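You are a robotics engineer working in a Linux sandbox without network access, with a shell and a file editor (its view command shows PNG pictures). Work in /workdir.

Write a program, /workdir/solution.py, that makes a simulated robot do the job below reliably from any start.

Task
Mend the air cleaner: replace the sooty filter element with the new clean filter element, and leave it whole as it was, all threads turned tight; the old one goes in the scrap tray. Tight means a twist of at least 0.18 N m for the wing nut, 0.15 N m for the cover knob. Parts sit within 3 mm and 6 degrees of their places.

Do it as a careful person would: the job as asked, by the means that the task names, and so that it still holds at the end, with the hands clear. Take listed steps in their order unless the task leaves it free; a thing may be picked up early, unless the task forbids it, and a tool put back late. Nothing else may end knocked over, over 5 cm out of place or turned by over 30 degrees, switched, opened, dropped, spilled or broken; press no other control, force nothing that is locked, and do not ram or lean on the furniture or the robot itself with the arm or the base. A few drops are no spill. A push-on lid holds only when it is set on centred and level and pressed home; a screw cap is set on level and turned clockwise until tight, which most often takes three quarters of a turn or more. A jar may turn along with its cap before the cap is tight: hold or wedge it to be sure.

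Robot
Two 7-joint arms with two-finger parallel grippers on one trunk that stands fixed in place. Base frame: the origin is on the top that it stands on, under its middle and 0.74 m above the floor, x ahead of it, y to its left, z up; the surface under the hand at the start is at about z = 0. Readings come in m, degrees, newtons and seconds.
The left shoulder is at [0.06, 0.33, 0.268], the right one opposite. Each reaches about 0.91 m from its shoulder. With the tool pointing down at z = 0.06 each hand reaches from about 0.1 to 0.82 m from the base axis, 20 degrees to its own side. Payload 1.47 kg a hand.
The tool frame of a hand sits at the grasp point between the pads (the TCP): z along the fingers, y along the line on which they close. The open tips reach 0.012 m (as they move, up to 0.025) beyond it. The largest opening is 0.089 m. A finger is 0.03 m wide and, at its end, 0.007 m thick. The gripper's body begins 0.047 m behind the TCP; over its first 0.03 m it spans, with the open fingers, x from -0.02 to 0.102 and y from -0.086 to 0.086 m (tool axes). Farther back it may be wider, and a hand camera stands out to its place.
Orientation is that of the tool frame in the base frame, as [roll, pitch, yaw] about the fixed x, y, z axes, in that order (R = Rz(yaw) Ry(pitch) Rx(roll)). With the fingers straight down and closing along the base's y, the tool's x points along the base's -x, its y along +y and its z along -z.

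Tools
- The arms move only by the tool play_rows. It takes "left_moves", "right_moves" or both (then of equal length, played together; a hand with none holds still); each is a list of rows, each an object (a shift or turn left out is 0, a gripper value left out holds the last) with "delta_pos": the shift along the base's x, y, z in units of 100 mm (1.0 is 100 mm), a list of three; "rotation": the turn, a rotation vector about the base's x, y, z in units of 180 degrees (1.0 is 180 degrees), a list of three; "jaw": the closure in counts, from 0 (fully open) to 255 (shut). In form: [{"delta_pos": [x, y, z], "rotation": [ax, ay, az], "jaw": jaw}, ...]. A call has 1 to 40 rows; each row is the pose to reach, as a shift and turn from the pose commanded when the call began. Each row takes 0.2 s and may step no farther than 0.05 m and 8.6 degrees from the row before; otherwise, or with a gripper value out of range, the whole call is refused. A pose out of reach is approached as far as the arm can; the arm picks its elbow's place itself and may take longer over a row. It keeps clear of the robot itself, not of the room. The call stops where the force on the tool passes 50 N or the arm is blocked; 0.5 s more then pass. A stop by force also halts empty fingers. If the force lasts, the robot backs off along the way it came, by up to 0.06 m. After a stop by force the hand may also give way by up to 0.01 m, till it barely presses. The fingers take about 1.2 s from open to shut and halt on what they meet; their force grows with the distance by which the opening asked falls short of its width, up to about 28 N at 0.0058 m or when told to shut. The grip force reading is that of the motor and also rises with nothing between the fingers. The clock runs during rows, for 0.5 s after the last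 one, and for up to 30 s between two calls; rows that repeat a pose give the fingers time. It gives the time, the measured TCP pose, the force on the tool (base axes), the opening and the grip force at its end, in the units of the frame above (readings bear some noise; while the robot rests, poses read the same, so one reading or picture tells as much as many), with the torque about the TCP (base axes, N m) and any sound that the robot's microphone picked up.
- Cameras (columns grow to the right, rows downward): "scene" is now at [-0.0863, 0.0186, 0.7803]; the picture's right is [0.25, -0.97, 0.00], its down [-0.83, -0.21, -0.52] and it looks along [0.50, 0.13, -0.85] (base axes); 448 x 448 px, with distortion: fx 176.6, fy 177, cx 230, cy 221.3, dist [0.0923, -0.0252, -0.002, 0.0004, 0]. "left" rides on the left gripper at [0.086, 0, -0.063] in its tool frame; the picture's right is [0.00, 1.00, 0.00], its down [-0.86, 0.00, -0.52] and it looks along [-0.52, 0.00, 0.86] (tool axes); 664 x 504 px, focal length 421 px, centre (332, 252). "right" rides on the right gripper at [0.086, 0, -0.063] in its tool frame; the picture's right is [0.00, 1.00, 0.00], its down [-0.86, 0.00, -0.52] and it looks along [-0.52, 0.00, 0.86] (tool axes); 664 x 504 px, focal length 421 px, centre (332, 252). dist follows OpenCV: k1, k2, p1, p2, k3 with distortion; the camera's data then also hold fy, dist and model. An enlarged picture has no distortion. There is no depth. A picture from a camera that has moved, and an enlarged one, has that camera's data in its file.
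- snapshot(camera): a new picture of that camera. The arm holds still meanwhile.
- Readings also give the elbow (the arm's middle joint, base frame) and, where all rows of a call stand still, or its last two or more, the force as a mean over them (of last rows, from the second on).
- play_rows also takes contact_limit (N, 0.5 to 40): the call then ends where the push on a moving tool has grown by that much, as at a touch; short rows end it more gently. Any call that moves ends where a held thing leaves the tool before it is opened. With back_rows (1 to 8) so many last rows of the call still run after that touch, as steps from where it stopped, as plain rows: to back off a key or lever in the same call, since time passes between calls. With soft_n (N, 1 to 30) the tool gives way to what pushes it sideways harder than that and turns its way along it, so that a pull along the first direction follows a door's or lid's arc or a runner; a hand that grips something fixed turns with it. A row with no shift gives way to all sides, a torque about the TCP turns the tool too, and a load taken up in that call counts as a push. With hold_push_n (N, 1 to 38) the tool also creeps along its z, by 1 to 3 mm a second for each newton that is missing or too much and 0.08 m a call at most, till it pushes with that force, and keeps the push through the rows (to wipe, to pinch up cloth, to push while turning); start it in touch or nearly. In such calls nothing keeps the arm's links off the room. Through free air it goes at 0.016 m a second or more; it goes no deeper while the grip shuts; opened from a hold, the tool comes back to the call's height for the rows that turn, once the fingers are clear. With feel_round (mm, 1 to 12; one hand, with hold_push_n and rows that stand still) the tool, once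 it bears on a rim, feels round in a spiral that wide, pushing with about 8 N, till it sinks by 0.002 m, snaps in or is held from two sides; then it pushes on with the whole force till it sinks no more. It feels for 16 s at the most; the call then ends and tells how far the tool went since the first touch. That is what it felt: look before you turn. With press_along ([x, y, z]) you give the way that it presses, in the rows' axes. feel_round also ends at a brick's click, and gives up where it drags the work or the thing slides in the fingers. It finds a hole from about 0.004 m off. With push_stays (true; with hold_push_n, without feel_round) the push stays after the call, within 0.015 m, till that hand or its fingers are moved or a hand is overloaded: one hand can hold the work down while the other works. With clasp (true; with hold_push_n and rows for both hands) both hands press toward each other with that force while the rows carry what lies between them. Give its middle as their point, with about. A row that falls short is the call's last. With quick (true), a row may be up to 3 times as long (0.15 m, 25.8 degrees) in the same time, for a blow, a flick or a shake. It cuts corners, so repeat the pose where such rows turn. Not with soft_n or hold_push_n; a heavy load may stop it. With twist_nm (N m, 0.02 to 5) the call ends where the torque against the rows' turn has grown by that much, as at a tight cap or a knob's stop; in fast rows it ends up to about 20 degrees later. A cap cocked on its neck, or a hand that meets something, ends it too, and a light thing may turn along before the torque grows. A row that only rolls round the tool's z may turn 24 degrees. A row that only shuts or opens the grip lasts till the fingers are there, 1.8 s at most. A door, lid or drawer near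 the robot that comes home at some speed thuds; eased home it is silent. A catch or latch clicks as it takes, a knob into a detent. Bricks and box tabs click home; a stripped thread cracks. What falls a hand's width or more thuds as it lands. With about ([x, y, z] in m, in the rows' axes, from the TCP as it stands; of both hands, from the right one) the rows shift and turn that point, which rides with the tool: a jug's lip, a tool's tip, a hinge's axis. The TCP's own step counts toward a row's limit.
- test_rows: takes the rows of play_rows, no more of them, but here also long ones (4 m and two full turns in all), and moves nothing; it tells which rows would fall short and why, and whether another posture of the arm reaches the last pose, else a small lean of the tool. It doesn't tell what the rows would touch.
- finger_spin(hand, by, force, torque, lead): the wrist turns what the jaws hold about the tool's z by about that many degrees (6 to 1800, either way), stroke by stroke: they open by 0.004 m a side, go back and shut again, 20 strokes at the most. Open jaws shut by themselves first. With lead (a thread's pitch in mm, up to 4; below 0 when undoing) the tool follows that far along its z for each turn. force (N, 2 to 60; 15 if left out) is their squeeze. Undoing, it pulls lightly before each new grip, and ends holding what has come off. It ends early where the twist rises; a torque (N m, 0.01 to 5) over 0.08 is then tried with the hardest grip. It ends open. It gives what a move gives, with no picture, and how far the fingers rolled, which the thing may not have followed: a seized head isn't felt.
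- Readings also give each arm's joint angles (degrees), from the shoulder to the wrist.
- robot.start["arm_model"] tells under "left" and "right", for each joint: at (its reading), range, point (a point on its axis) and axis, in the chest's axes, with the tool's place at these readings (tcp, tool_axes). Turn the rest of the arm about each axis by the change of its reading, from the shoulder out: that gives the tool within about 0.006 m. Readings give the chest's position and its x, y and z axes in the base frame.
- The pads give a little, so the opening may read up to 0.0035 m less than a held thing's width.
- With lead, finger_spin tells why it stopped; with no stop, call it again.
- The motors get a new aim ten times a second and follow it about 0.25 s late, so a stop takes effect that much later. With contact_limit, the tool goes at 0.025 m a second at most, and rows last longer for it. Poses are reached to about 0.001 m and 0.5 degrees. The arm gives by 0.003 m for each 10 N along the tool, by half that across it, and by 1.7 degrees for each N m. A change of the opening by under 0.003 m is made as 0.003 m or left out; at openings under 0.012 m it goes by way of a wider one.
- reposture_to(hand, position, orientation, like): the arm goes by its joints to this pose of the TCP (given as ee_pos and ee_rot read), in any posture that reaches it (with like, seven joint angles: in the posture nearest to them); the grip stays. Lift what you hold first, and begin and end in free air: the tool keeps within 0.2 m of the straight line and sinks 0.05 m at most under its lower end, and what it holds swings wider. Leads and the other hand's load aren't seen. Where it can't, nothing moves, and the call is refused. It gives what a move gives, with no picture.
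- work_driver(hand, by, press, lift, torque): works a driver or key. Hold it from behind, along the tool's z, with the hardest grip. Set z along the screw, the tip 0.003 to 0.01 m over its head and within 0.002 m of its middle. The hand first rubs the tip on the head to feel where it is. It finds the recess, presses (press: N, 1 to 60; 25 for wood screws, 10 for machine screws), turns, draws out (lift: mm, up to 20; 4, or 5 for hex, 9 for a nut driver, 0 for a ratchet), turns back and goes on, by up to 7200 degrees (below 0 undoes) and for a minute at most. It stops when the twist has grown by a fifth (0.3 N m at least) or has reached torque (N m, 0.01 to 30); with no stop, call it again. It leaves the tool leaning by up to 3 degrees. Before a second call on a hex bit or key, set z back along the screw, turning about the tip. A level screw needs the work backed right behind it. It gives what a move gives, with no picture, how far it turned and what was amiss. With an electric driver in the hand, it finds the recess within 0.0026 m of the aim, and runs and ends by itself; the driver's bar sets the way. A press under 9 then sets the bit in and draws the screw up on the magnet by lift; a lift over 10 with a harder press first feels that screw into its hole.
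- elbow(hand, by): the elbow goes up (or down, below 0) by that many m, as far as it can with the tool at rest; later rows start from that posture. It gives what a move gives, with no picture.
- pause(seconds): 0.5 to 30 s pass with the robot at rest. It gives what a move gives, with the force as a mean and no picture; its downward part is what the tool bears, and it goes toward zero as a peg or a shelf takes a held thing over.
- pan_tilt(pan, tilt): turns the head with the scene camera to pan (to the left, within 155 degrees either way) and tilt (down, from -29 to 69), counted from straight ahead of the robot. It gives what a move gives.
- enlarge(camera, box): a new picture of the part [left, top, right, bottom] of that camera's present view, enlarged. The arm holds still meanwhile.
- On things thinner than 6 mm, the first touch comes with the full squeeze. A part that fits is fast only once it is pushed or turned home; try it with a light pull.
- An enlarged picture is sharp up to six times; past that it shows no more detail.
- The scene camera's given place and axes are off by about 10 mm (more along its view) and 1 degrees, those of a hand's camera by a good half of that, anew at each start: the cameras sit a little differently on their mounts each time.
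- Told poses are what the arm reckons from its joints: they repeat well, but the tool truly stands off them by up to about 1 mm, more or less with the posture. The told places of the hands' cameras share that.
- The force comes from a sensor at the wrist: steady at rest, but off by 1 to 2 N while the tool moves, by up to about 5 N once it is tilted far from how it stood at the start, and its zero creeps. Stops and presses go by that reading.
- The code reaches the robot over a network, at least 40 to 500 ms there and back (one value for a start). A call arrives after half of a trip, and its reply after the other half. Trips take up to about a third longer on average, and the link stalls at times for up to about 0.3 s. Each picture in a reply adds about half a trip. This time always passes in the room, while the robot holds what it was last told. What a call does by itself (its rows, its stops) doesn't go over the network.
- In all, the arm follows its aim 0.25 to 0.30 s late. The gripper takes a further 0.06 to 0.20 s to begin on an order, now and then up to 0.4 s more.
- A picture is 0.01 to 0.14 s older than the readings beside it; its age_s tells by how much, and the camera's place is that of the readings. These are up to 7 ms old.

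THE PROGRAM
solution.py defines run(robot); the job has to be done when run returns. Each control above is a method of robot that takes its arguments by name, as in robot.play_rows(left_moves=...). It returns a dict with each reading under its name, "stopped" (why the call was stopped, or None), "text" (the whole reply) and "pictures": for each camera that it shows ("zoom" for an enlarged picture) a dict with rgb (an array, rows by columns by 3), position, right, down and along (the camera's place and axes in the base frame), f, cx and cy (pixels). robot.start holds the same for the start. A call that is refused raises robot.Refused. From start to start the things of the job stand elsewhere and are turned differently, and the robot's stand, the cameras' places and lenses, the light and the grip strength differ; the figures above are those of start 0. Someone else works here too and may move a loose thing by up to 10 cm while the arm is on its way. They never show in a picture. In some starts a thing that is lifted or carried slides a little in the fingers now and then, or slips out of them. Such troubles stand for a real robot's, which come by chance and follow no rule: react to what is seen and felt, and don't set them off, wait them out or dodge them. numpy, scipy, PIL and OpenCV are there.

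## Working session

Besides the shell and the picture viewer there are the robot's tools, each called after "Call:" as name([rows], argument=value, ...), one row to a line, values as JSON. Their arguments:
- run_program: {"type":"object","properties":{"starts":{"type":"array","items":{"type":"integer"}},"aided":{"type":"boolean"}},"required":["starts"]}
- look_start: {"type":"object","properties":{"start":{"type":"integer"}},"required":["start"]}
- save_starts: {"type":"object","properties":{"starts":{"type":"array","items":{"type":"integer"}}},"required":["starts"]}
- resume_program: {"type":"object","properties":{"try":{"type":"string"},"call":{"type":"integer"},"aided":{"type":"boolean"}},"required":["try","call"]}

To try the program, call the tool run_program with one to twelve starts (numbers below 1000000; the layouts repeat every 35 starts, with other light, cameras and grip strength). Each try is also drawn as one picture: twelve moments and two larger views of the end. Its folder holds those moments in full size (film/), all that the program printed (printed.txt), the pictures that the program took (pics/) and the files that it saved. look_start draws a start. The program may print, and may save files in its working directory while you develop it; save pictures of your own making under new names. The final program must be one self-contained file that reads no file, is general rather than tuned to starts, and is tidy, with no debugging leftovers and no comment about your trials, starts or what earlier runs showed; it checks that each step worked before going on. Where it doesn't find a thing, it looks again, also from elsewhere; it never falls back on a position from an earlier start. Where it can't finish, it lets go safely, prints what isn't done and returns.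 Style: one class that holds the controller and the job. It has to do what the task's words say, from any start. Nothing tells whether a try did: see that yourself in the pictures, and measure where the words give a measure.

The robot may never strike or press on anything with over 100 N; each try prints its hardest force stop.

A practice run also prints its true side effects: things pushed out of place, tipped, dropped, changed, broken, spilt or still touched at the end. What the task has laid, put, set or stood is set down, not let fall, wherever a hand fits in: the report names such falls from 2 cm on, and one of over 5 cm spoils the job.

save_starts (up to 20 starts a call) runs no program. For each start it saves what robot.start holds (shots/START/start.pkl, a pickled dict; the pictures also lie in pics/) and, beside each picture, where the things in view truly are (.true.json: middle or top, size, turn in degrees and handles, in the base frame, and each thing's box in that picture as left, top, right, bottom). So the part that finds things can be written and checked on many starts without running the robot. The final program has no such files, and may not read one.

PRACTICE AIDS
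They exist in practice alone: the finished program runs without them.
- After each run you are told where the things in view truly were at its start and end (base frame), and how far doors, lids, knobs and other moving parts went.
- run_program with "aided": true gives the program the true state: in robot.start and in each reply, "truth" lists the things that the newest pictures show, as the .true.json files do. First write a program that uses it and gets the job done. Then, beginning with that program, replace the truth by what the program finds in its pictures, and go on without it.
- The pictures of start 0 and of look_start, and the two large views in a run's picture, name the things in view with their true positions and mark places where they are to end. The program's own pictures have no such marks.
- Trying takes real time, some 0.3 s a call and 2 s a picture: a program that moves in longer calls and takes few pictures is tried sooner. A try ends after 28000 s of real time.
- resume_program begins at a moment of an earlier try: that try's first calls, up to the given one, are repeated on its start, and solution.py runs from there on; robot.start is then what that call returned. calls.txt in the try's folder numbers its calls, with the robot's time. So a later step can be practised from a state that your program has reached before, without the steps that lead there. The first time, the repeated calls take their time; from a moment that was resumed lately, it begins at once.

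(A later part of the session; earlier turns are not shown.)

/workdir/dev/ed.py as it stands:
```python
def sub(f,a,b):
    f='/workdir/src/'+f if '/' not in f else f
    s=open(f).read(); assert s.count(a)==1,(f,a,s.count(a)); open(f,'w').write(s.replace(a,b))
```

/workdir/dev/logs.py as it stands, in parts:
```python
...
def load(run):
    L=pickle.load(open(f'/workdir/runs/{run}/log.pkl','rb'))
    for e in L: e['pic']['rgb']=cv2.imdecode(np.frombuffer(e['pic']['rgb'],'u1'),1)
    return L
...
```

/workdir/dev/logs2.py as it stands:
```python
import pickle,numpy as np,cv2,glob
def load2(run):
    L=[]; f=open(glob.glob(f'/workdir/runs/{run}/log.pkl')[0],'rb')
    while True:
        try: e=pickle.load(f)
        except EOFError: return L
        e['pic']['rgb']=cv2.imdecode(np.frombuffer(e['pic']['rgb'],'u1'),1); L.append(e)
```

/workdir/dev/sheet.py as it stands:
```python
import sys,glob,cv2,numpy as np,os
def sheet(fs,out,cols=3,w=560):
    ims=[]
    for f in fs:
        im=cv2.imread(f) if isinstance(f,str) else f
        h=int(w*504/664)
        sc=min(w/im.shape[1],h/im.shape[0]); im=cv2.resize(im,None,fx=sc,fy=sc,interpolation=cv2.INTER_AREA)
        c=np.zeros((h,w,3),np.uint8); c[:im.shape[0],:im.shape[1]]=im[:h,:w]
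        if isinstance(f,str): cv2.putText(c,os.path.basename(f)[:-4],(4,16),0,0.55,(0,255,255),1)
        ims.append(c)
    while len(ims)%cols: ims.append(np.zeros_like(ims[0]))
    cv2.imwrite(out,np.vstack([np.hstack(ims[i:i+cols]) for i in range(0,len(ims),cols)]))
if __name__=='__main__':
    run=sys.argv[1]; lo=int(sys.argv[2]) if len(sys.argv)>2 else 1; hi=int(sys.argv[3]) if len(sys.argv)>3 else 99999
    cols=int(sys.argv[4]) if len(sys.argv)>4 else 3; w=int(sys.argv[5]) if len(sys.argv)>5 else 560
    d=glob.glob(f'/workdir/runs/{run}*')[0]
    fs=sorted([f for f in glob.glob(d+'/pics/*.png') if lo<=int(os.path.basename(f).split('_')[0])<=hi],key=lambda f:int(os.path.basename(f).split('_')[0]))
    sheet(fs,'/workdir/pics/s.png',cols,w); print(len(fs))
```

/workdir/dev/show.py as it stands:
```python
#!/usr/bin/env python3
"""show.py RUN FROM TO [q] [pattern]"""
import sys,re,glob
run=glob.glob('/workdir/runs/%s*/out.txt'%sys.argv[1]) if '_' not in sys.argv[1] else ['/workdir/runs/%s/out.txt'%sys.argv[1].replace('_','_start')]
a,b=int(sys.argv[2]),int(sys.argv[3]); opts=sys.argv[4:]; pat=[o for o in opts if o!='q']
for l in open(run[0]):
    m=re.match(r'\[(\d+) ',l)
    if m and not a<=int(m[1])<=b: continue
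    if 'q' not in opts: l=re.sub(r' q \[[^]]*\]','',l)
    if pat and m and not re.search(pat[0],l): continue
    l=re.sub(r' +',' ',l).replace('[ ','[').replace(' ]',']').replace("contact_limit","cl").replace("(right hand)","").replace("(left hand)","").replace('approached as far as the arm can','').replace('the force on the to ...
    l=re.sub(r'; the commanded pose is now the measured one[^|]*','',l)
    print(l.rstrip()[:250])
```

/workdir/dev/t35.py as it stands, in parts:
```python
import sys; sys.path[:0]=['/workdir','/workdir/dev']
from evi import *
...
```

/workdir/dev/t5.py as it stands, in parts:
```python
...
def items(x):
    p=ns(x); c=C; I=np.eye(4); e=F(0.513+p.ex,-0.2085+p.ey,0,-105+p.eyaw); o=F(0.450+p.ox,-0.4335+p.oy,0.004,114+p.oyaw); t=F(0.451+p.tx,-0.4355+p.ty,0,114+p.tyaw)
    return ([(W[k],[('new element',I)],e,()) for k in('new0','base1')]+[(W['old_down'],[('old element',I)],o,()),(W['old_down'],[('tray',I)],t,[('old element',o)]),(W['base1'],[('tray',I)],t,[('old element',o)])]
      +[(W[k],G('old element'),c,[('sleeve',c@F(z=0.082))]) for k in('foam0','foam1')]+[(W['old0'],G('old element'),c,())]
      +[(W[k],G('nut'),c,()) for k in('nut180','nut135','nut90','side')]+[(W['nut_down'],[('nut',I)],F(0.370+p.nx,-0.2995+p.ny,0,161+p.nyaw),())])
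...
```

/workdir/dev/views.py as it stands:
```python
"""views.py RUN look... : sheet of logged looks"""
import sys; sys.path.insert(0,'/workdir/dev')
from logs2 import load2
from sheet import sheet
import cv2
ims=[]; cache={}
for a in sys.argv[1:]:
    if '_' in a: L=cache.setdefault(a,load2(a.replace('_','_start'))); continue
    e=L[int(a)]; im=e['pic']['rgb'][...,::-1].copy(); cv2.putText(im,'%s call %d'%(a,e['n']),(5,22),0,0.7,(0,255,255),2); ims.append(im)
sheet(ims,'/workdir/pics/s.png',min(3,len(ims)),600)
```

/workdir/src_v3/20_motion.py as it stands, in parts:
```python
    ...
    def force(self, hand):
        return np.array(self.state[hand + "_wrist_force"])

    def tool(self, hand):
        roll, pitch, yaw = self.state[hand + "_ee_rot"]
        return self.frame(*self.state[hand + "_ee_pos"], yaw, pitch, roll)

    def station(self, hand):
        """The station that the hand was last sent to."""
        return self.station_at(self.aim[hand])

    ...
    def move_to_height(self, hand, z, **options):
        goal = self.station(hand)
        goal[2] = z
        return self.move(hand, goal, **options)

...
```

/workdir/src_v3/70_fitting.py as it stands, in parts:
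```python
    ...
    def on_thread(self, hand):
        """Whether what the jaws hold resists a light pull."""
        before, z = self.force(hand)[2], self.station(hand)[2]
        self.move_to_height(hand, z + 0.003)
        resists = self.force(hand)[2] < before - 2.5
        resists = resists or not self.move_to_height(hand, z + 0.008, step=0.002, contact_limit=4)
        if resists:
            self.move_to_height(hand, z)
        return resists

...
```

```bash
cd /workdir; python3 dev/show.py 034_12 125 176 | cut -c1-200 | grep -v -E 'test|approach'
```

```text
[125 299 546] play r 1 [0.0999 -0.1205 0.2019 -105.6] w 0.0307 27.5 F [-5.7 -1.1 -0.8] Tz 0.0
[126 300 547] play r 1 [0.1001 -0.1203 0.2002 -105.6] w 0.0307 27.9 F [-6.4 -2.6 2.6] Tz 0.01
[127 305 552] play r 11 [0.1007 -0.1192 0.1998 74.3] w 0.0307 27.4 F [-3.4 0.9 0.8] Tz 0.0
[128 307 555] play r 8 [0.1 -0.1205 0.1998 -105.6] w 0.0307 28.0 F [-5.5 -2.9 2.] Tz 0.0
[129 308 556] play r 1 [0.1001 -0.1205 0.2015 -105.6] w 0.0307 27.5 F [-5.9 -1.3 -0.7] Tz 0.01
[130 309 558] play r 1 [0.1002 -0.1205 0.1998 -105.6] w 0.0307 28.2 F [-6.3 -2.3 1.2] Tz 0.0
[131 314 561] play r 11 [0.1008 -0.1188 0.2 74.3] w 0.0307 28.3 F [-3.2 0.9 0.2] Tz 0.0
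[132 316 566] play r 8 [0.0998 -0.1207 0.2003 -105.6] w 0.0307 27.6 F [-5.5 -3.1 1.8] Tz 0.0
[133 318 567] play r 1 [0.1001 -0.1208 0.2018 -105.5] w 0.0307 28.3 F [-5.4 -1.9 -1.1] Tz 0.0
[134 318 569] play r 1 [0.0998 -0.1206 0.2 -105.5] w 0.0307 27.9 F [-5.8 -3.4 2.7] Tz 0.01
[135 324 574] play r 11 [0.1005 -0.1191 0.1997 74.5] w 0.0307 27.7 F [-3.2 0.6 0.5] Tz 0.0
[136 326 578] play r 8 [0.0999 -0.1207 0.1996 -105.7] w 0.0307 27.4 F [-5.6 -2.2 2.2] Tz 0.0
[137 327 579] play r 1 [0.0998 -0.1205 0.2011 -105.6] w 0.0307 27.8 F [-5.4 -0.8 -1.2] Tz 0.0
[138 328 581] play r 1 [0.0999 -0.1206 0.1999 -105.6] w 0.0307 28.2 F [-5.8 -1.6 0.9] Tz 0.0
[139 333 586] play r 11 [0.1006 -0.1193 0.2 74.3] w 0.0307 27.7 F [-3.4 0.8 0.2] Tz 0.0
[140 335 590] play r 8 [0.1001 -0.1203 0.2002 -105.5] w 0.0307 27.7 F [-6. -2.8 2.1] Tz 0.0
[141 336 591] play r 1 [0.1002 -0.1205 0.2018 -105.5] w 0.0307 27.7 F [-5.8 -1.2 -1.1] Tz 0.0
[142 337 593] play r 1 [0.1002 -0.1202 0.2 -105.5] w 0.0307 28.0 F [-6.4 -2.4 2.5] Tz 0.0
[143 342 597] play r 11 [0.1007 -0.119 0.1997 74.3] w 0.0307 27.3 F [-3.4 0.5 0.6] Tz -0.01
[144 344 601] play r 8 [0.1 -0.1208 0.1999 -105.6] w 0.0307 28.0 F [-4.9 -3. 2.2] Tz -0.01
[145 345 602] play r 1 [0.1 -0.1208 0.2012 -105.4] w 0.0307 28.6 F [-5.4 -1.2 -1.] Tz 0.0
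[146 346 603] play r 1 [0.0997 -0.1204 0.1995 -105.4] w 0.0307 27.7 F [-4.4 -3.8 1.5] Tz 0.01
[147 351 608] play r 11 [0.1008 -0.119 0.1997 74.7] w 0.0307 27.7 F [-2.9 1.3 0.1] Tz 0.0
[148 354 612] play r 8 [0.0999 -0.1205 0.1998 -105.5] w 0.0307 28.2 F [-6.3 -2.4 1.8] Tz 0.0
[149 355 613] play r 1 [0.0999 -0.1204 0.2015 -105.5] w 0.0307 27.9 F [-5.5 -1. -1.3] Tz 0.0
[150 356 614] play r 1 [0.0997 -0.1202 0.2 -105.5] w 0.0307 28.1 F [-5.1 -2.7 1.2] Tz 0.01
[151 360 619] play r 11 [0.1007 -0.1192 0.2001 74.6] w 0.0307 28.4 F [-3.5 1.1 0.5] Tz 0.0
[152 363 623] play r 8 [0.1001 -0.1205 0.1999 -105.5] w 0.0307 27.7 F [-5.2 -3. 2.2] Tz -0.01
[153 364 624] play r 1 [0.1001 -0.1207 0.2017 -105.5] w 0.0307 28.1 F [-5.8 -1.3 -1.4] Tz 0.0
[154 365 626] play r 1 [0.1 -0.1208 0.2003 -105.5] w 0.0307 27.9 F [-6.2 -2.3 1.4] Tz 0.0
[155 370 630] play r 11 [0.1008 -0.1192 0.1999 74.4] w 0.0307 28.5 F [-4.7 1. 0.1] Tz 0.0
[156 372 635] play r 8 [0.0997 -0.1204 0.1999 -105.5] w 0.0307 28.4 F [-5.7 -2.8 2.2] Tz 0.0
[157 373 636] play r 1 [0.1001 -0.1205 0.2017 -105.4] w 0.0307 27.7 F [-5.7 -1.5 -1.1] Tz 0.01
[158 374 638] play r 1 [0.1002 -0.1205 0.2002 -105.4] w 0.0307 27.7 F [-6. -2.1 1.1] Tz 0.01
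[159 379 643] play r 11 [0.1006 -0.1188 0.2 74.7] w 0.0307 28.3 F [-2.8 1.1 0.4] Tz 0.0
[160 381 646] play r 8 [0.0997 -0.1208 0.2001 -105.8] w 0.0307 28.2 F [-5.6 -2.4 2.] Tz 0.0
[161 382 647] play r 1 [0.0998 -0.1207 0.201 -105.8] w 0.0307 28.1 F [-4. -3.4 -1.] Tz 0.0
[162 383 649] play r 1 [0.1 -0.1207 0.1997 -105.8] w 0.0307 28.0 F [-5.6 -2.4 1.7] Tz 0.01
[163 388 653] play r 11 [0.1007 -0.119 0.1996 74.4] w 0.0307 28.5 F [-2.5 0.7 0.4] Tz 0.0
[164 390 657] play r 8 [0.1002 -0.1205 0.1997 -105.5] w 0.0307 27.9 F [-5.2 -2.4 2.1] Tz 0.0
[165 391 659] play r 1 [0.1 -0.1206 0.2013 -105.5] w 0.0307 28.1 F [-5.5 -1.4 -0.9] Tz 0.0
[166 392 661] play r 1 [0.1001 -0.1204 0.1999 -105.5] w 0.0307 28.2 F [-6.1 -1.7 0.5] Tz 0.0
[167 397 665] play r 11 [0.1007 -0.119 0.1996 74.6] w 0.0307 28.1 F [-3.7 1. 0.4] Tz 0.0
[168 399 669] play r 8 [0.1 -0.1204 0.1998 -105.6] w 0.0307 27.4 F [-5.8 -2.3 1.7] Tz 0.0
[169 400 671] play r 1 [0.0999 -0.1205 0.2013 -105.6] w 0.0307 28.1 F [-5.4 -1.2 -1.] Tz 0.0
[170 401 672] play r 1 [0.1 -0.1205 0.2 -105.6] w 0.0307 27.8 F [-6.1 -1.8 0.9] Tz 0.0
[171 406 676] play r 11 [0.1007 -0.1189 0.1996 74.4] w 0.0307 27.5 F [-3.1 1.3 0.3] Tz 0.0
[172 408 678] play r 1 [0.1021 -0.119 0.1995 74.4] w 0.0461 0.1 F [0.3 1. -0.3] Tz 0.0
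[173 409 679] play r 3 [0.1018 -0.1196 0.2349 74.3] w 0.0461 0.1 F [0.2 0.6 -0.1] Tz 0.0
[174 410 680] play r 1 [0.1016 -0.1197 0.2393 74.4] w 0.0461 0.0 F [0.1 0.3 -0.4] Tz 0.0
[174 410 680] TAKE right knob False
[175 412 683] play r 2 [0.1013 -0.1197 0.2391 59.6] w 0.0461 0.0 F [0.3 0.3 0.] Tz 0.0
[176 413 684] play r 1 [0.1013 -0.1195 0.2393 59.7] w 0.0461 0.1 F [0.3 0.3 -0.1] Tz 0.0
DONE
```

```bash
cd /workdir; python3 dev/show.py 034_12 55 124 | cut -c1-200 | grep -v -E 'test|approach' | cut -c1-130; python3 dev/show.py 034_12 176 200 | cut -c1-200 | grep -v -E 'test|approach' | cut -c1-130;
```

```text
[56 138 288] look 14 right [0.1029 -0.1433 0.3202 -90.2 0.2 0.2]
[56 138 289] measure cleaner shift [-12.8 7.3 -7.7 5.9 0.1 1.3] merit 0.71 err [-4.9 -4.2 -0. -0.1] 1.2s
[56 138 291] measure cleaner shift [-2.6 2.7 -6.1 6. -0.7 -1.] merit 0.84 err [-1. 4.9 -0. -0.] 1.9s
[56 138 292] measure cleaner shift [-0. 0. 0. -0. 0. 0.] merit 0.00 err [2.7 7.7 -0. -6.] 0.4s
[56 138 292] measure cleaner shift [-0.6 0.1 -1.8 0.2 0.2 0.3] merit 0.73 err [0.5 -0.7 -0. 0.] 0.4s
[56 138 293] measure cleaner shift [-0.3 -0.1 -1.1 0.2 -0. -0.4] merit 0.77 err [0.1 -0.4 -0. 0.] 0.3s
[56 138 293] measure cleaner shift [-0.4 0.2 -0.3 0. -0. -0.] merit 0.57 err [0.1 -0.6 -0. -0.1] 0.2s
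[57 146 306] play r 2 [0.0863 -0.159 0.3822 -100.1] w 0.0888 0.0 F [-0.3 0.1 -0.4] Tz 0.0
[58 148 308] play r 4 [0.0384 -0.0647 0.4093 -101.4] w 0.0888 0.0 F [-0.1 0.5 -0.1] Tz 0.0
[59 149 309] play r 2 [0.0125 -0.053 0.3695 -90.1] w 0.0888 0.0 F [-0.2 0.1 0.] Tz 0.0
[60 153 314] repo r 0 [0.1793 -0.6197 0.4406 -60.] w 0.0888 0.0 F [0.2 0.2 -0.2] Tz 0.01
[61 162 327] repo r 0 [0.0996 -0.1204 0.3697 74.9] w 0.0888 0.0 F [-0.1 0.1 -0.4] Tz -0.01
[62 164 330] play r 4 [0.1 -0.1208 0.2393 74.8] w 0.0888 0.0 F [0.1 0.7 0.6] Tz 0.0
[63 165 331] play r 1 [0.1005 -0.1209 0.2392 74.8] w 0.0464 0.1 F [0.1 0.5 0.3] Tz 0.0
[65 166 333] look 15 right [0.1005 -0.1209 0.2392 74.8 -0.2 -0.1]
[65 166 333] measure cleaner shift [0.2 -0.4 0.1 0.1 0. 0.] merit 0.85 err [0.6 -0.1 -0. 0.1] 0.2s
[65 166 333] measure knob shift [-0. 0. 0.1 0.1 0. 0.] merit 0.77 err [0.6 -0.1 0.1 0.2] 0.2s
[65 166 333] LINE UP right knob (array([0.101, -0.12 , 0.195, 75. , 0. , 0.]), 'span 0.0305 price 0.0 after 0')
[66 168 335] play r 1 [0.1 -0.1198 0.2401 75.3] w 0.0464 0.0 F [0.3 0.4 -0.2] Tz 0.0
[67 169 336] play r 1 [0.1 -0.1198 0.2401 75.3] w 0.0464 0.0 F [0.3 0.4 -0.2] Tz 0.0
[68 172 338] play r 9 {'cl': 6} [0.0998 -0.1196 0.1946 75.3] w 0.0464 0.0 F [0.2 0.5 -0.2] Tz 0.0
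[69 173 340] play r 1 [0.1006 -0.1189 0.1947 90.6] w 0.0464 0.0 F [-0.3 0.5 0.] Tz 0.0
[70 174 343] play r 1 [0.0999 -0.1191 0.1948 90.5] w 0.0307 27.8 F [-1.3 0.3 0.] Tz 0.01
[71 177 347] play r 8 [0.0998 -0.1205 0.1952 -104.6] w 0.0307 27.9 F [-2.1 -5.2 2.6] Tz -0.03
[72 178 350] play r 1 [0.0998 -0.1204 0.1952 -104.7] w 0.0307 27.9 F [-1.5 -3.4 -5.2] Tz -0.03
[73 179 352] play r 1 [0.0998 -0.1204 0.1952 -104.6] w 0.0307 28.6 F [-3.6 -6.3 0.7] Tz 0.01
[74 184 359] play r 11 [0.0999 -0.1198 0.1953 75.2] w 0.0307 27.8 F [-0.8 0.5 0.2] Tz -0.03
[75 186 365] play r 8 [0.0997 -0.1199 0.1957 -104.9] w 0.0307 28.2 F [-4.9 -1.7 1.6] Tz 0.01
[76 187 367] play r 1 [0.0998 -0.1199 0.1957 -104.9] w 0.0307 27.7 F [-4.9 3.8 -6.1] Tz 0.02
[77 188 369] play r 1 [0.0998 -0.1199 0.1957 -104.9] w 0.0307 27.9 F [-5.1 -0.5 -0.8] Tz 0.01
[78 194 375] play r 11 [0.1 -0.1195 0.1958 75.1] w 0.0307 27.9 F [-2.8 0.4 0.] Tz 0.01
[79 196 380] play r 8 [0.0997 -0.1201 0.1961 -104.3] w 0.0307 28.0 F [-4.1 -1.6 1.8] Tz 0.02
[80 197 384] play r 1 [0.0997 -0.1201 0.1961 -104.5] w 0.0307 28.5 F [-4.2 3.2 -5.8] Tz 0.02
[81 198 387] play r 1 [0.0997 -0.1201 0.1961 -104.6] w 0.0307 27.8 F [-3.6 -1.3 -0.5] Tz 0.02
[82 203 396] play r 11 [0.0999 -0.1192 0.1965 75.1] w 0.0307 27.5 F [-1. 0.8 0.1] Tz 0.01
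[83 205 405] play r 8 [0.0997 -0.1205 0.1969 -104.4] w 0.0307 27.9 F [-1.4 -3.6 2.7] Tz -0.02
[84 206 408] play r 1 [0.0997 -0.1205 0.1969 -104.5] w 0.0307 27.6 F [-1. -1.6 -4.5] Tz 0.03
[85 207 412] play r 1 [0.0997 -0.1204 0.1969 -104.6] w 0.0307 28.2 F [-1.3 -7.6 2.3] Tz -0.02
[86 212 420] play r 11 [0.0999 -0.1193 0.1966 75.3] w 0.0307 28.1 F [-1. 0.5 0.] Tz -0.02
[87 214 427] play r 8 [0.0994 -0.1204 0.1969 -104.4] w 0.0307 27.8 F [-3.9 -3.3 3.] Tz -0.02
[88 215 430] play r 1 [0.0995 -0.1204 0.197 -104.5] w 0.0307 27.8 F [-4.3 2.9 -5.8] Tz 0.03
[89 216 435] play r 1 [0.0995 -0.1204 0.197 -104.6] w 0.0307 27.6 F [-5.2 -1.1 0.1] Tz 0.02
[90 221 442] play r 11 [0.0998 -0.1198 0.1967 75.1] w 0.0307 28.0 F [-1.4 -0.6 0.5] Tz -0.01
[91 224 449] play r 8 [0.0996 -0.1202 0.1972 -104.4] w 0.0307 28.1 F [-3.7 -1.9 1.6] Tz -0.03
[92 225 451] play r 1 [0.0996 -0.1202 0.1972 -104.2] w 0.0307 27.7 F [-2.6 1. -4.5] Tz -0.03
[93 226 453] play r 1 [0.0996 -0.1202 0.1971 -104.3] w 0.0307 28.0 F [-3.5 -2.3 2.] Tz -0.01
[94 230 459] play r 11 [0.1002 -0.1192 0.1973 75.] w 0.0312 27.8 F [-1. 1.3 -0.4] Tz 0.0
[95 233 464] play r 8 [0.0995 -0.1207 0.1978 -104.7] w 0.0312 27.9 F [-1.6 -5.4 2.8] Tz -0.03
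[96 234 466] play r 1 [0.0995 -0.1207 0.1979 -104.5] w 0.0312 28.4 F [-0.9 -1.6 -6.5] Tz 0.02
[97 235 468] play r 1 [0.0995 -0.1207 0.1978 -104.6] w 0.0312 28.0 F [-1.8 -6.1 1.7] Tz 0.02
[98 240 474] play r 11 [0.1 -0.1195 0.1975 75.2] w 0.0312 27.5 F [-0.1 0.3 0.2] Tz 0.01
[99 242 479] play r 8 [0.0997 -0.1203 0.1979 -104.3] w 0.0312 28.3 F [-3.8 -2.1 2.9] Tz 0.0
[100 243 480] play r 1 [0.0997 -0.1203 0.198 -104.2] w 0.0312 28.4 F [-2.4 1.5 -4.2] Tz 0.01
[101 244 481] play r 1 [0.0997 -0.1203 0.1979 -104.2] w 0.0312 27.9 F [-3.3 -2.1 2.5] Tz 0.02
[102 249 485] play r 11 [0.0999 -0.1196 0.1985 75.1] w 0.0312 27.9 F [-1.7 1. 0.4] Tz 0.02
[103 251 489] play r 8 [0.0994 -0.1204 0.1991 -104.5] w 0.0312 28.1 F [-2.7 -1.9 1.1] Tz -0.02
[104 252 490] play r 1 [0.0994 -0.1204 0.1991 -104.5] w 0.0312 28.3 F [-1.7 -2.3 -1.3] Tz 0.01
[105 253 491] play r 3 {'cl': 4} [0.0994 -0.1203 0.1991 -104.3] w 0.0312 27.9 F [-0.3 -0.3 0.] Tz 0.03 stopped in row 2 : TOUCH; t
[106 254 493] play r 1 [0.0994 -0.1204 0.1991 -104.9] w 0.0312 27.8 F [-3.3 -2.6 3.2] Tz -0.01
[107 259 496] play r 11 [0.1004 -0.1184 0.1983 74.6] w 0.0312 27.9 F [-5. 1.4 -0.1] Tz 0.0
[108 261 499] play r 8 [0.0994 -0.1212 0.1985 -105.5] w 0.0312 28.2 F [-8.3 -4.3 2.7] Tz -0.02
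[109 262 500] play r 1 [0.0994 -0.1211 0.1985 -105.4] w 0.0312 28.1 F [-6.5 -4. -3.5] Tz -0.02
[110 263 502] play r 1 [0.0994 -0.1211 0.1985 -105.4] w 0.0312 27.3 F [-7.9 -6.9 4.1] Tz 0.03
[111 268 506] play r 11 [0.1001 -0.119 0.1983 74.4] w 0.0307 27.9 F [-3.3 1.4 -0.2] Tz -0.01
[112 270 509] play r 8 [0.0995 -0.1206 0.199 -105.3] w 0.0307 27.7 F [-10.4 -3.8 2.4] Tz -0.02
[113 272 511] play r 1 [0.0995 -0.1206 0.199 -105.3] w 0.0307 27.9 F [-6.5 1.9 -5.4] Tz 0.01
[114 273 512] play r 1 [0.0995 -0.1206 0.1989 -105.3] w 0.0307 28.2 F [-6.4 -2.5 2.1] Tz -0.01
[115 277 517] play r 11 [0.1002 -0.1187 0.1995 74.3] w 0.0307 27.3 F [-2.9 1.9 0.1] Tz 0.0
[116 280 522] play r 8 [0.0994 -0.1212 0.1999 -105.6] w 0.0307 27.9 F [-8.7 -6.1 5.2] Tz -0.02
[117 281 523] play r 1 [0.0994 -0.1212 0.1999 -105.6] w 0.0307 28.0 F [-6.7 -6.1 -0.7] Tz -0.01
[118 282 525] play r 1 [0.0994 -0.1212 0.1999 -105.5] w 0.0307 28.0 F [-7.4 -6.9 3.3] Tz -0.01
[119 286 532] play r 11 [0.1005 -0.1189 0.1992 74.3] w 0.0307 27.9 F [-4.8 1.2 -0.1] Tz -0.03
[120 289 536] play r 8 [0.1 -0.1207 0.1995 -105.5] w 0.0307 27.6 F [-4.3 -4.3 2.2] Tz -0.01
[121 290 537] play r 1 [0.1001 -0.1207 0.2009 -105.5] w 0.0307 27.6 F [-5.7 -0.8 -1.4] Tz 0.0
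[122 291 538] play r 1 [0.0998 -0.1204 0.1994 -105.5] w 0.0307 27.9 F [-5.2 -4. 1.2] Tz -0.01
[123 296 542] play r 11 [0.1005 -0.1192 0.2002 74.4] w 0.0307 28.0 F [-4. 1.2 0.7] Tz -0.01
[124 298 545] play r 8 [0.1 -0.1204 0.2002 -105.8] w 0.0307 28.4 F [-5.6 -2.6 2.1] Tz -0.01
DONE
[176 413 684] play r 1 [0.1013 -0.1195 0.2393 59.7] w 0.0461 0.1 F [0.3 0.3 -0.1] Tz 0.0
[178 414 687] look 16 right [0.1013 -0.1195 0.2392 59.7 0.3 0.2]
[178 414 687] measure cleaner shift [0.2 0.3 -0.1 -0. 0. 0.] merit 0.78 err [0.4 0.1 -0. 0.1] 0.2s
[178 414 687] measure knob shift [-0.3 -0.3 4.4 -15.4 0. 0.] merit 0.77 err [0.6 -0.2 -0.5 0.7] 0.2s
[178 414 687] LINE UP right knob (array([0.101, -0.12 , 0.199, 60. , 0. , 0.]), 'span 0.0305 price 0.0 after 0')
[179 416 688] play r 1 [0.1005 -0.1197 0.2404 59.7] w 0.0461 0.1 F [-0.3 0.1 0.3] Tz 0.0
[180 417 689] play r 1 [0.1004 -0.1199 0.2443 59.7] w 0.0461 0.1 F [0.3 0.5 -0.2] Tz 0.0
[181 420 692] play r 9 {'cl': 6} [0.1005 -0.1198 0.1992 59.7] w 0.0461 0.0 F [-0.1 0.5 -0.2] Tz 0.0
[182 421 693] play r 1 [0.1005 -0.1199 0.1993 74.7] w 0.0461 0.1 F [-0.1 0.9 0.3] Tz 0.0
[183 422 694] play r 1 [0.1003 -0.1198 0.1992 74.6] w 0.0307 28.1 F [-1.4 1. 0.6] Tz 0.0
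[184 425 698] play r 8 [0.1001 -0.1199 0.1993 -120.] w 0.0307 28.2 F [-3.8 -2. 1.7] Tz -0.01
[185 426 699] play r 1 [0.1003 -0.12 0.2011 -120.] w 0.0307 27.4 F [-3.3 -0.6 -0.2] Tz 0.0
[186 427 701] play r 3 {'cl': 4} [0.1008 -0.1203 0.2073 -120.] w 0.0307 28.3 F [0.2 0.8 0.] Tz -0.01
[187 429 702] play r 4 [0.1006 -0.1202 0.2398 -120.] w 0.0307 28.5 F [0. 0.7 -0.3] Tz -0.01
[187 429 702] TAKE right knob True
[188 432 708] play r 8 [0.16 0.0803 0.2392 179.7] w 0.0307 27.4 F [-0.3 0.2 0.1] Tz -0.01
[189 433 709] play r 1 [0.16 0.0801 0.2378 179.8] w 0.0307 27.3 F [0.2 0.8 0.] Tz 0.0
[191 434 712] look 17 right [0.16 0.0801 0.2377 179.8 -0.1 0.1]
[191 434 713] measure knob shift [-0.9 -0.1 -0.5 -0. 0.4 -0.] merit 0.76 err [-0. 0.1 -0.3 0.8] 0.6s
[191 434 713] SET DOWN knob tilt 0 [0.159 0.08 0.028 -179.995 -0.361 -0.]
[192 436 715] play r 1 [0.159 0.0795 0.2378 179.8] w 0.0307 28.3 F [-0.1 0.6 -0.1] Tz -0.01
[193 438 719] play r 5 [0.1597 0.0802 0.0631 179.8] w 0.0307 27.5 F [-0.1 1.2 -0.2] Tz -0.01
[194 440 723] play r 8 {'cl': 4} [0.1595 0.0798 0.0341 179.8] w 0.0307 28.0 F [-0.1 0.5 0.3] Tz 0.0
[195 442 726] play r 6 {'cl': 3} [0.1599 0.0806 0.0274 179.8] w 0.0307 28.2 F [0. 0.3 0.7] Tz -0.01 stopped in row 6 : TOUCH; the 
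[196 444 727] play r 1 [0.1591 0.0801 0.0273 179.8] w 0.0461 0.1 F [0.4 0.4 -0.4] Tz 0.0
[197 445 729] play r 3 [0.1591 0.0801 0.0628 179.7] w 0.0461 0.1 F [0.3 0.4 0.2] Tz 0.0
[198 446 730] play r 2 [0.1594 0.0792 0.1088 179.8] w 0.0461 0.0 F [0.1 0.1 0.1] Tz -0.01
[198 446 730] SET DOWN -> True
[200 448 732] look 18 right [0.1594 0.0793 0.1084 179.8 -0. -0.1]
[200 448 732] measure knob shift [0.2 -0.1 -0.1 -0.2 0. 0.] merit 0.85 err [-0.2 0.1 -0.1 0.8] 0.4s
DONE
```

```bash
cd /workdir; cat > /tmp/e.py <<'EOF'
import sys; sys.path.insert(0,'/workdir/dev')
from ed import sub
sub('70_fitting.py','''        before, z = self.force(hand)[2], self.station(hand)[2]
        self.move_to_height(hand, z + 0.003)
        resists = self.force(hand)[2] < before - 2.5
''','''        force, height, z = self.force(hand)[2], self.tool(hand)[2, 3], self.station(hand)[2]
        self.move_to_height(hand, z + 0.003)
        resists = self.force(hand)[2] < force - 2.5 and self.tool(hand)[2, 3] < height + 0.0007
''')
EOF
python3 /tmp/e.py; python3 dev/show.py 034_14 300 700 'TAKE|SET DOWN|LINE UP|MADE|FOUND|FIND|SCRAP|SLIPPED|DROPPED|stopped|measure old.*tilt' | grep -v 'merit 0.[0-3]' | cut -c1-230 | tail -75
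```

```text
[396 776 1287] LINE UP right old element (array([0.442, 0.287, 0.044, -125.552, 17.156, -9.232]), 'span 0.0486 price 7.8 after 36')
[401 786 1297] TAKE right old element True
[406 798 1329] measure old element shift [1.3 0.3 0.1 0. 0.5 -0.] merit 0.65 err [1.3 0.1 28.2 0.] tilt 35 3.5s
[406 798 1329] SET DOWN old element tilt 36 [0.532 -0.005 0.051 17.321 -9.05 55.009]
[408 802 1338] play r 5 [0.5341 -0.0032 0.1828 17.8] w 0.0476 27.4 F [0.4 -0.4 0.4] Tz 0.04 the right wrist leant on something, up to 14 N | stops so far: 1 | stopped in row 4 : the arm was blocked (hand on something outside)
[409 804 1341] SET DOWN -> False
[409 804 1341] SCRAP False
[416 824 1387] measure old element shift [-2.4 0.1 -10.5 -0. 3.5 0.] merit 0.63 err [1. -0.8 27.3 -0.2] tilt 36 2.0s
[416 824 1387] SET DOWN old element tilt 36 [-0.023 -0.58 0.057 -30.555 -11.045 55.51]
[420 833 1404] play r 6 {'cl': 3} [-0.0242 -0.5798 0.0578 -30.4] w 0.048 28.2 F [-0.5 0. 1.2] Tz -0.05 stops so far: 1 | stopped in row 5 : TOUCH; the commanded pose now lies on the row's line, as far along as the tool got
[423 836 1408] SET DOWN -> True
[423 836 1408] FIND old element
[438 863 1449] measure old element shift [-1.2 1.1 1.2 -2.5 0.4 -1.] merit 0.44 err [0.9 0.1 37. 1.1] tilt 99 1.8s
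[438 863 1453] measure old element shift [-2.4 3.3 -0.3 -5.4 -0.1 -3.6] merit 0.42 err [-0.4 -6.1 20.3 -2.] tilt 99 0.5s
[438 863 1453] MADE OUT old element [0.0259 -0.5449 0.0251] yaw -51 tilt 107 merit 0.44 TRUE [0.025, -0.545, 0.023] yaw -52.0 tilt 99
[438 863 1453] FOUND old element [0.008 -0.559 0.032 -50.915 0.625 -106.749]
[438 863 1453] SCRAP False
[443 874 1463] FIND old element
[455 888 1484] measure old element shift [0.3 -0.9 0.2 1.7 -0.7 0.1] merit 0.73 err [0.4 -0.2 35.5 0.3] tilt 99 0.5s
[455 888 1486] MADE OUT old element [0.0254 -0.5452 0.0233] yaw -52 tilt 98 merit 0.73 TRUE [0.025, -0.545, 0.023] yaw -52.0 tilt 99
[455 888 1486] FOUND old element [0.007 -0.56 0.027 -51.722 2.284 -98.194]
[463 908 1504] measure old element shift [-0.3 -0.3 -0.7 0.1 0. 0.] merit 0.65 err [-0. -0.1 35. 0.4] tilt 99 0.4s
[463 908 1505] LINE UP right old element (array([0.03 , -0.548, 0.04 , 126.155, -17.125, 8.57]), 'span 0.0486 price 7.8 after 36')
[468 916 1513] DROPPED old element [0.0314 -0.5477 0.0993]
[471 920 1516] FIND old element
[488 945 1548] measure old element shift [-1.5 -1.8 -0.5 3.4 -0.5 1.4] merit 0.76 err [-0.4 0.8 34.1 0.2] tilt 99 0.5s
[488 945 1550] MADE OUT old element [0.0246 -0.5412 0.0236] yaw 127 tilt 98 merit 0.76 TRUE [0.025, -0.542, 0.023] yaw -53.0 tilt 99
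[488 945 1550] FOUND old element [0.006 -0.555 0.027 127.203 4.164 98.457]
[493 954 1559] measure old element shift [-1.6 -0.2 -1.4 0.1 0. 0.] merit 0.69 err [0.7 -0.4 34.8 0.3] tilt 99 0.8s
[493 954 1559] LINE UP right old element (array([0.033, -0.547, 0.04 , -57.409, 25.491, -9.352]), 'span 0.0486 price 8.1 after 36')
[500 965 1569] SLIPPED in play_rows
[503 969 1572] FIND old element
[515 982 1592] measure old element shift [0. -1.9 0.6 0.6 -0.3 -0.4] merit 0.67 err [0.3 0.3 35.9 -0.4] tilt 99 0.4s
[515 982 1593] MADE OUT old element [0.0173 -0.5447 0.0236] yaw -53 tilt 98 merit 0.67 TRUE [0.017, -0.545, 0.023] yaw -53.0 tilt 99
[515 982 1593] FOUND old element [-0.002 -0.559 0.027 -53.368 2.82 -98.063]
[521 993 1604] measure old element shift [0.4 -0.1 -1.2 0.1 0. 0.] merit 0.56 err [0.5 -0. 34.7 -0.2] tilt 99 0.7s
[521 993 1604] LINE UP right old element (array([0.023, -0.548, 0.04 , -55.41 , 17.667, -8.455]), 'span 0.0486 price 7.9 after 36')
[526 1002 1614] TAKE right old element True
[532 1020 1647] measure old element shift [0.4 0.2 -1. -0. 0. -0.] merit 0.61 err [1.3 0.3 28.3 -0.1] tilt 36 1.7s
[532 1020 1648] SET DOWN old element tilt 36 [-0.017 -0.536 0.052 17.77 -8.757 54.939]
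[536 1028 1660] play r 6 {'cl': 3} [-0.0168 -0.5353 0.0524 17.7] w 0.0476 27.3 F [0.1 -0.1 1.4] Tz 0.03 stops so far: 1 | stopped in row 5 : TOUCH; the commanded pose now lies on the row's line, as far along as the tool got
[539 1031 1663] SET DOWN -> True
[539 1031 1663] FIND old element
[558 1063 1707] measure old element shift [3.6 1. 1.1 -6.6 -2.8 0.8] merit 0.42 err [0.1 0.9 33.3 0.2] tilt 99 0.4s
[558 1063 1709] MADE OUT old element [-0.0059 -0.4841 0.0253] yaw 176 tilt 93 merit 0.42 TRUE [-0.006, -0.485, 0.023] yaw -4.0 tilt 99
[558 1063 1709] FOUND old element [-0.007 -0.508 0.027 176.249 -2.472 93.219]
[558 1063 1709] SCRAP False
[564 1072 1718] FIND old element
[582 1100 1757] measure old element shift [-0.8 3.7 -0.2 2.6 4.2 2.4] merit 0.72 err [0.4 0.5 35. -0.1] tilt 99 1.6s
[582 1100 1760] MADE OUT old element [-0.0056 -0.4845 0.0233] yaw 176 tilt 98 merit 0.72 TRUE [-0.006, -0.485, 0.023] yaw -4.0 tilt 99
[582 1100 1760] FOUND old element [-0.007 -0.508 0.027 175.89 -2.656 98.343]
[591 1128 1792] measure old element shift [1.4 0.1 -0.8 0.2 0. 0.] merit 0.67 err [-1.1 0.5 35. 0.1] tilt 99 0.9s
[591 1128 1792] LINE UP right old element (array([-0.015, -0.481, 0.039, -179.2 , 27.003, 9.362]), 'span 0.0486 price 8.1 after 36')
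[594 1132 1795] play r 9 {'cl': 6} [-0.0134 -0.4765 0.0828 -179.1] w 0.0648 0.1 F [-0.3 -0.1 0.9] Tz -0.01 the right upper arm leant on something, up to 44 N | hardest press of base, trunk or arm so far: 39 N | stops so far: 2 | s
[596 1134 1797] play r 3 [-0.0117 -0.4751 0.0972 -179.] w 0.0652 0.1 F [-1.1 -1.1 1.6] Tz 0.04 the right upper arm leant on something, up to 58 N | hardest press of base, trunk or arm so far: 58 N | stops so far: 3 | stopped in ro
[597 1135 1797] play r 1 [-0.0086 -0.4755 0.0949 -179.] w 0.0648 0.0 F [0.4 0.3 -0.3] Tz -0.03 the right upper arm leant on something, up to 58 N | hardest press of base, trunk or arm so far: 58 N | stops so far: 4 | stopped in ro
[597 1135 1797] TAKE right old element False
[597 1135 1827] LINE UP right old element None
[597 1135 1827] TAKE right old element False
[597 1135 1848] LINE UP right old element None
[597 1135 1848] TAKE right old element False
[597 1135 1865] LINE UP right old element None
[597 1135 1865] TAKE right old element False
[597 1135 1892] LINE UP right old element None
[597 1135 1892] TAKE right old element False
[597 1135 1908] LINE UP right old element None
[597 1135 1908] TAKE right old element False
[597 1135 1924] LINE UP right old element None
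[597 1135 1924] TAKE right old element False
[597 1135 1943] LINE UP right old element None
[597 1135 1943] TAKE right old element False
[597 1135 1963] LINE UP right old element None
[597 1135 1963] TAKE right old element False
GAVE UP the old element could not be taken
Not finished: the old element could not be taken. Not put in place: old element, new element, sleeve, plate, nut, cover, knob.
```

```bash
cd /workdir; python3 dev/show.py 034_14 404 409 q | cut -c1-330; grep -E '^\[59[2-7] ' runs/034_start14/out.txt | head -7 | cut -c1-520; grep -E 'search (leaflet|cleaner)' runs/034_start14/out.txt | head; ls runs/034_start14 runs/034_start14/film; python3 - <<'EOF'
import sys; sys.path.insert(0,'/workdir/dev')
from logs2 import load2
L=load2('034_start14')
for e in L:
    for t in e['truth'] or []:
        if 'leaflet' in t['name'] and e['n'] in range(0,600,1): last=t; 
    if e['n']<20 or 395<e['n']<440: print(e['n'],[ (t['centre'],t['yaw']) for t in e['truth'] or [] if 'leaflet' in t['name']])
EOF
```

```text
[404 797 1319] play r 28 [0.5319 -0.0046 0.262 17.5] w 0.0476 27.2 F [0.3 0.1 0.5] Tz 0.03 q [57 21 -48 105 73 81 -39]
[404 797 1319] approach right 40 -> 19 17.6s
[406 798 1326] look 47 right [0.5321 -0.0047 0.2616 17.4 -8.8 55.2]
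[406 798 1329] measure old element shift [1.3 0.3 0.1 0. 0.5 -0.] merit 0.65 err [1.3 0.1 28.2 0.] tilt 35 3.5s
[406 798 1329] SET DOWN old element tilt 36 [0.532 -0.005 0.051 17.321 -9.05 55.009]
[407 801 1335] play r 1 [0.5319 -0.0046 0.2616 17.5] w 0.0476 26.8 F [0.4 -0.5 0.4] Tz 0.02 q [57 20 -48 106 73 80 -39]
[408 802 1338] play r 5 [0.5341 -0.0032 0.1828 17.8] w 0.0476 27.4 F [0.4 -0.4 0.4] Tz 0.04 q [53 28 -43 108 79 78 -49] the right wrist leant on something, up to 14 N | stops so far: 1 | stopped in row 4 : the arm was blocked (hand on something outsi
[409 804 1341] play r 2 [0.5343 -0.0031 0.2615 17.8] w 0.0476 27.6 F [0.5 -0.4 0.4] Tz 0.04 q [54 20 -44 105 72 79 -40] stops so far: 1
[409 804 1341] SET DOWN -> False
[409 804 1341] SCRAP False
GAVE UP the old element could not be taken
Not finished: the old element could not be taken. Not put in place: old element, new element, sleeve, plate, nut, cover, knob.
[592 1130 1794]    play r 1  [  -0.0148   -0.4814    0.1192 -179.4   ] w 0.0648 0.1 F [0.1 0.  0.9] Tz -0.02 q [   3   51 -148  171   42   85    6] stops so far: 1
[593 1130 1794]    play r 1  [  -0.0148   -0.4752    0.0833 -179.2   ] w 0.0648 0.1 F [-0.3 -0.4  1. ] Tz 0.03 q [   2   45 -144  174   46   76    2] stops so far: 1
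[594 1132 1795]    play r 9 {'contact_limit': 6} [  -0.0134   -0.4765    0.0828 -179.1   ] w 0.0648 0.1 F [-0.3 -0.1  0.9] Tz -0.01 q [ -13   56 -127  172   56   89   -6] the right upper arm leant on something, up to 44 N | hardest press of base, trunk or arm so far: 39 N | stops so far: 2 | stopped in row 2 (right hand): the arm was blocked (upper arm on something outside); the commanded pose is now the measured one
[595 1133 1796]    play r 1  [  -0.0127   -0.4765    0.0831 -179.1   ] w 0.0648 0.1 F [-0.2  0.2  1. ] Tz -0.03 q [ -13   56 -127  172   56   89   -6] the right upper arm leant on something, up to 29 N | hardest press of base, trunk or arm so far: 39 N | stops so far: 2
[596 1134 1797]    play r 3  [  -0.0117   -0.4751    0.0972 -179.    ] w 0.0652 0.1 F [-1.1 -1.1  1.6] Tz 0.04 q [ -12   59 -131  172   53   92   -6] the right upper arm leant on something, up to 58 N | hardest press of base, trunk or arm so far: 58 N | stops so far: 3 | stopped in row 3 (right hand): the arm was blocked (upper arm on something outside); the commanded pose is now the measured one
[597 1135 1797]    play r 1  [  -0.0086   -0.4755    0.0949 -179.    ] w 0.0648 0.0 F [ 0.4  0.3 -0.3] Tz -0.03 q [ -12   59 -130  172   53   92   -6] the right upper arm leant on something, up to 58 N | hardest press of base, trunk or arm so far: 58 N | stops so far: 4 | stopped in row 1 (right hand): the arm was blocked (upper arm on something outside); the commanded pose is now the measured one
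[597 1135 1797] TAKE right old element False
[6 11 17] search cleaner 4 [ 0.0873  0.0809  0.     42.    ] 0.49 err [ 2.3 -4.1 -0.  -3. ]  1.0s
[6 11 20] search leaflet 4 [   0.244   -0.096    0.    -124.   ] 0.53 err [6. 5. 0. 1.]  3.0s
[25 41 78] search cleaner 10 [ 0.095   0.0809  0.     48.    ] 0.57 err [10.  -4.1 -0.   3. ]  1.0s
[25 41 80] search leaflet 10 [   0.244   -0.104    0.    -124.   ] 0.89 err [ 6. -3.  0.  1.]  2.1s
runs/034_start14:
calls.txt
film
film.png
log.pkl
out.txt
pics
printed.txt
solution.py

runs/034_start14/film:
00_0s.png
01_35s.png
02_78s.png
03_126s.png
04_181s.png
05_259s.png
06_368s.png
07_511s.png
08_704s.png
09_831s.png
10_973s.png
11_1135s.png
3 [([0.238, -0.101, 0.133], -125.0)]
6 [([0.238, -0.101, 0.133], -125.0)]
9 [([0.238, -0.101, 0.133], -125.0)]
12 []
15 []
18 [([0.238, -0.101, 0.133], -125.0)]
396 [([0.238, -0.101, 0.133], -125.0)]
406 [([0.238, -0.101, 0.133], -125.0), ([0.499, -0.337, 0.133], 45.0)]
416 []
428 []
432 []
438 []
```

```bash
cd /workdir; python3 - <<'EOF'
import sys,glob,json,collections; sys.path.insert(0,'/workdir/dev')
from logs2 import load2
L=load2('034_start14')
for e in L:
    if e['n']==406:
        for t in e['truth']: print(t)
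names=collections.defaultdict(set)
for f in glob.glob('/workdir/shots/*/pics/*.true.json'):
    s=int(f.split('/')[3]); d=json.load(open(f))
    for t in (d if isinstance(d,list) else d.get('things',d.get('truth',[]))): names[t['name']].add(s)
for k,v in names.items(): print(k,len(v),sorted(v) if len(v)<25 else '')
EOF
python3 dev/views.py 034_14 0 1 2 3 4 47
```

```text
{'name': 'clean filter element', 'centre': [0.23, 0.227, 0.024], 'size': [0.1, 0.052, 0.048], 'yaw': 135.0, 'tilt': 0, 'foot_top_z': [0.0, 0.048]}
{'name': 'foam sleeve', 'centre': [-0.281, -0.101, 0.021], 'size': [0.104, 0.056, 0.041], 'yaw': -90.0, 'tilt': 0, 'foot_top_z': [0.0, 0.041]}
{'name': 'filter plate', 'centre': [-0.24, -0.23, 0.007], 'size': [0.1, 0.052, 0.013], 'yaw': 179.0, 'tilt': 0, 'foot_top_z': [0.0, 0.013]}
{'name': 'filter cover', 'centre': [0.481, 0.129, 0.045], 'size': [0.12, 0.072, 0.089], 'yaw': 180.0, 'tilt': 0, 'foot_top_z': [0.0, 0.089]}
{'name': 'cover knob', 'centre': [-0.15, -0.16, 0.009], 'size': [0.034, 0.031, 0.018], 'yaw': 29.0, 'tilt': 0, 'foot_top_z': [0.0, 0.018]}
{'name': 'sooty filter element', 'centre': [0.529, 0.01, 0.251], 'size': [0.1, 0.052, 0.048], 'yaw': 5.0, 'tilt': 35, 'foot_top_z': [0.204, 0.298]}
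{'name': 'scrap tray', 'top': [0.42, 0.299, 0.004], 'size': [0.154, 0.114], 'yaw': -159.0}
{'name': 'air cleaner leaflet', 'centre': [0.238, -0.101, 0.133], 'size': [0.42, 0.193, 0.265], 'yaw': -125.0, 'tilt': 0, 'foot_top_z': [0.0, 0.265]}
{'name': 'wooden decoy leaflet', 'centre': [0.499, -0.337, 0.133], 'size': [0.42, 0.193, 0.265], 'yaw': 45.0, 'tilt': 0, 'foot_top_z': [0.0, 0.265]}
{'name': 'scrap tray', 'centre': [0.42, 0.299, 0.013], 'size': [0.16, 0.12, 0.026], 'yaw': -159.0, 'tilt': 0, 'foot_top_z': [0.0, 0.026]}
clean filter element 38 
filter cover 38 
cover knob 38 
scrap tray 37 
air cleaner leaflet 20 [0, 2, 3, 5, 7, 10, 11, 14, 16, 19, 22, 24, 26, 27, 28, 31, 33, 34, 57, 69]
```

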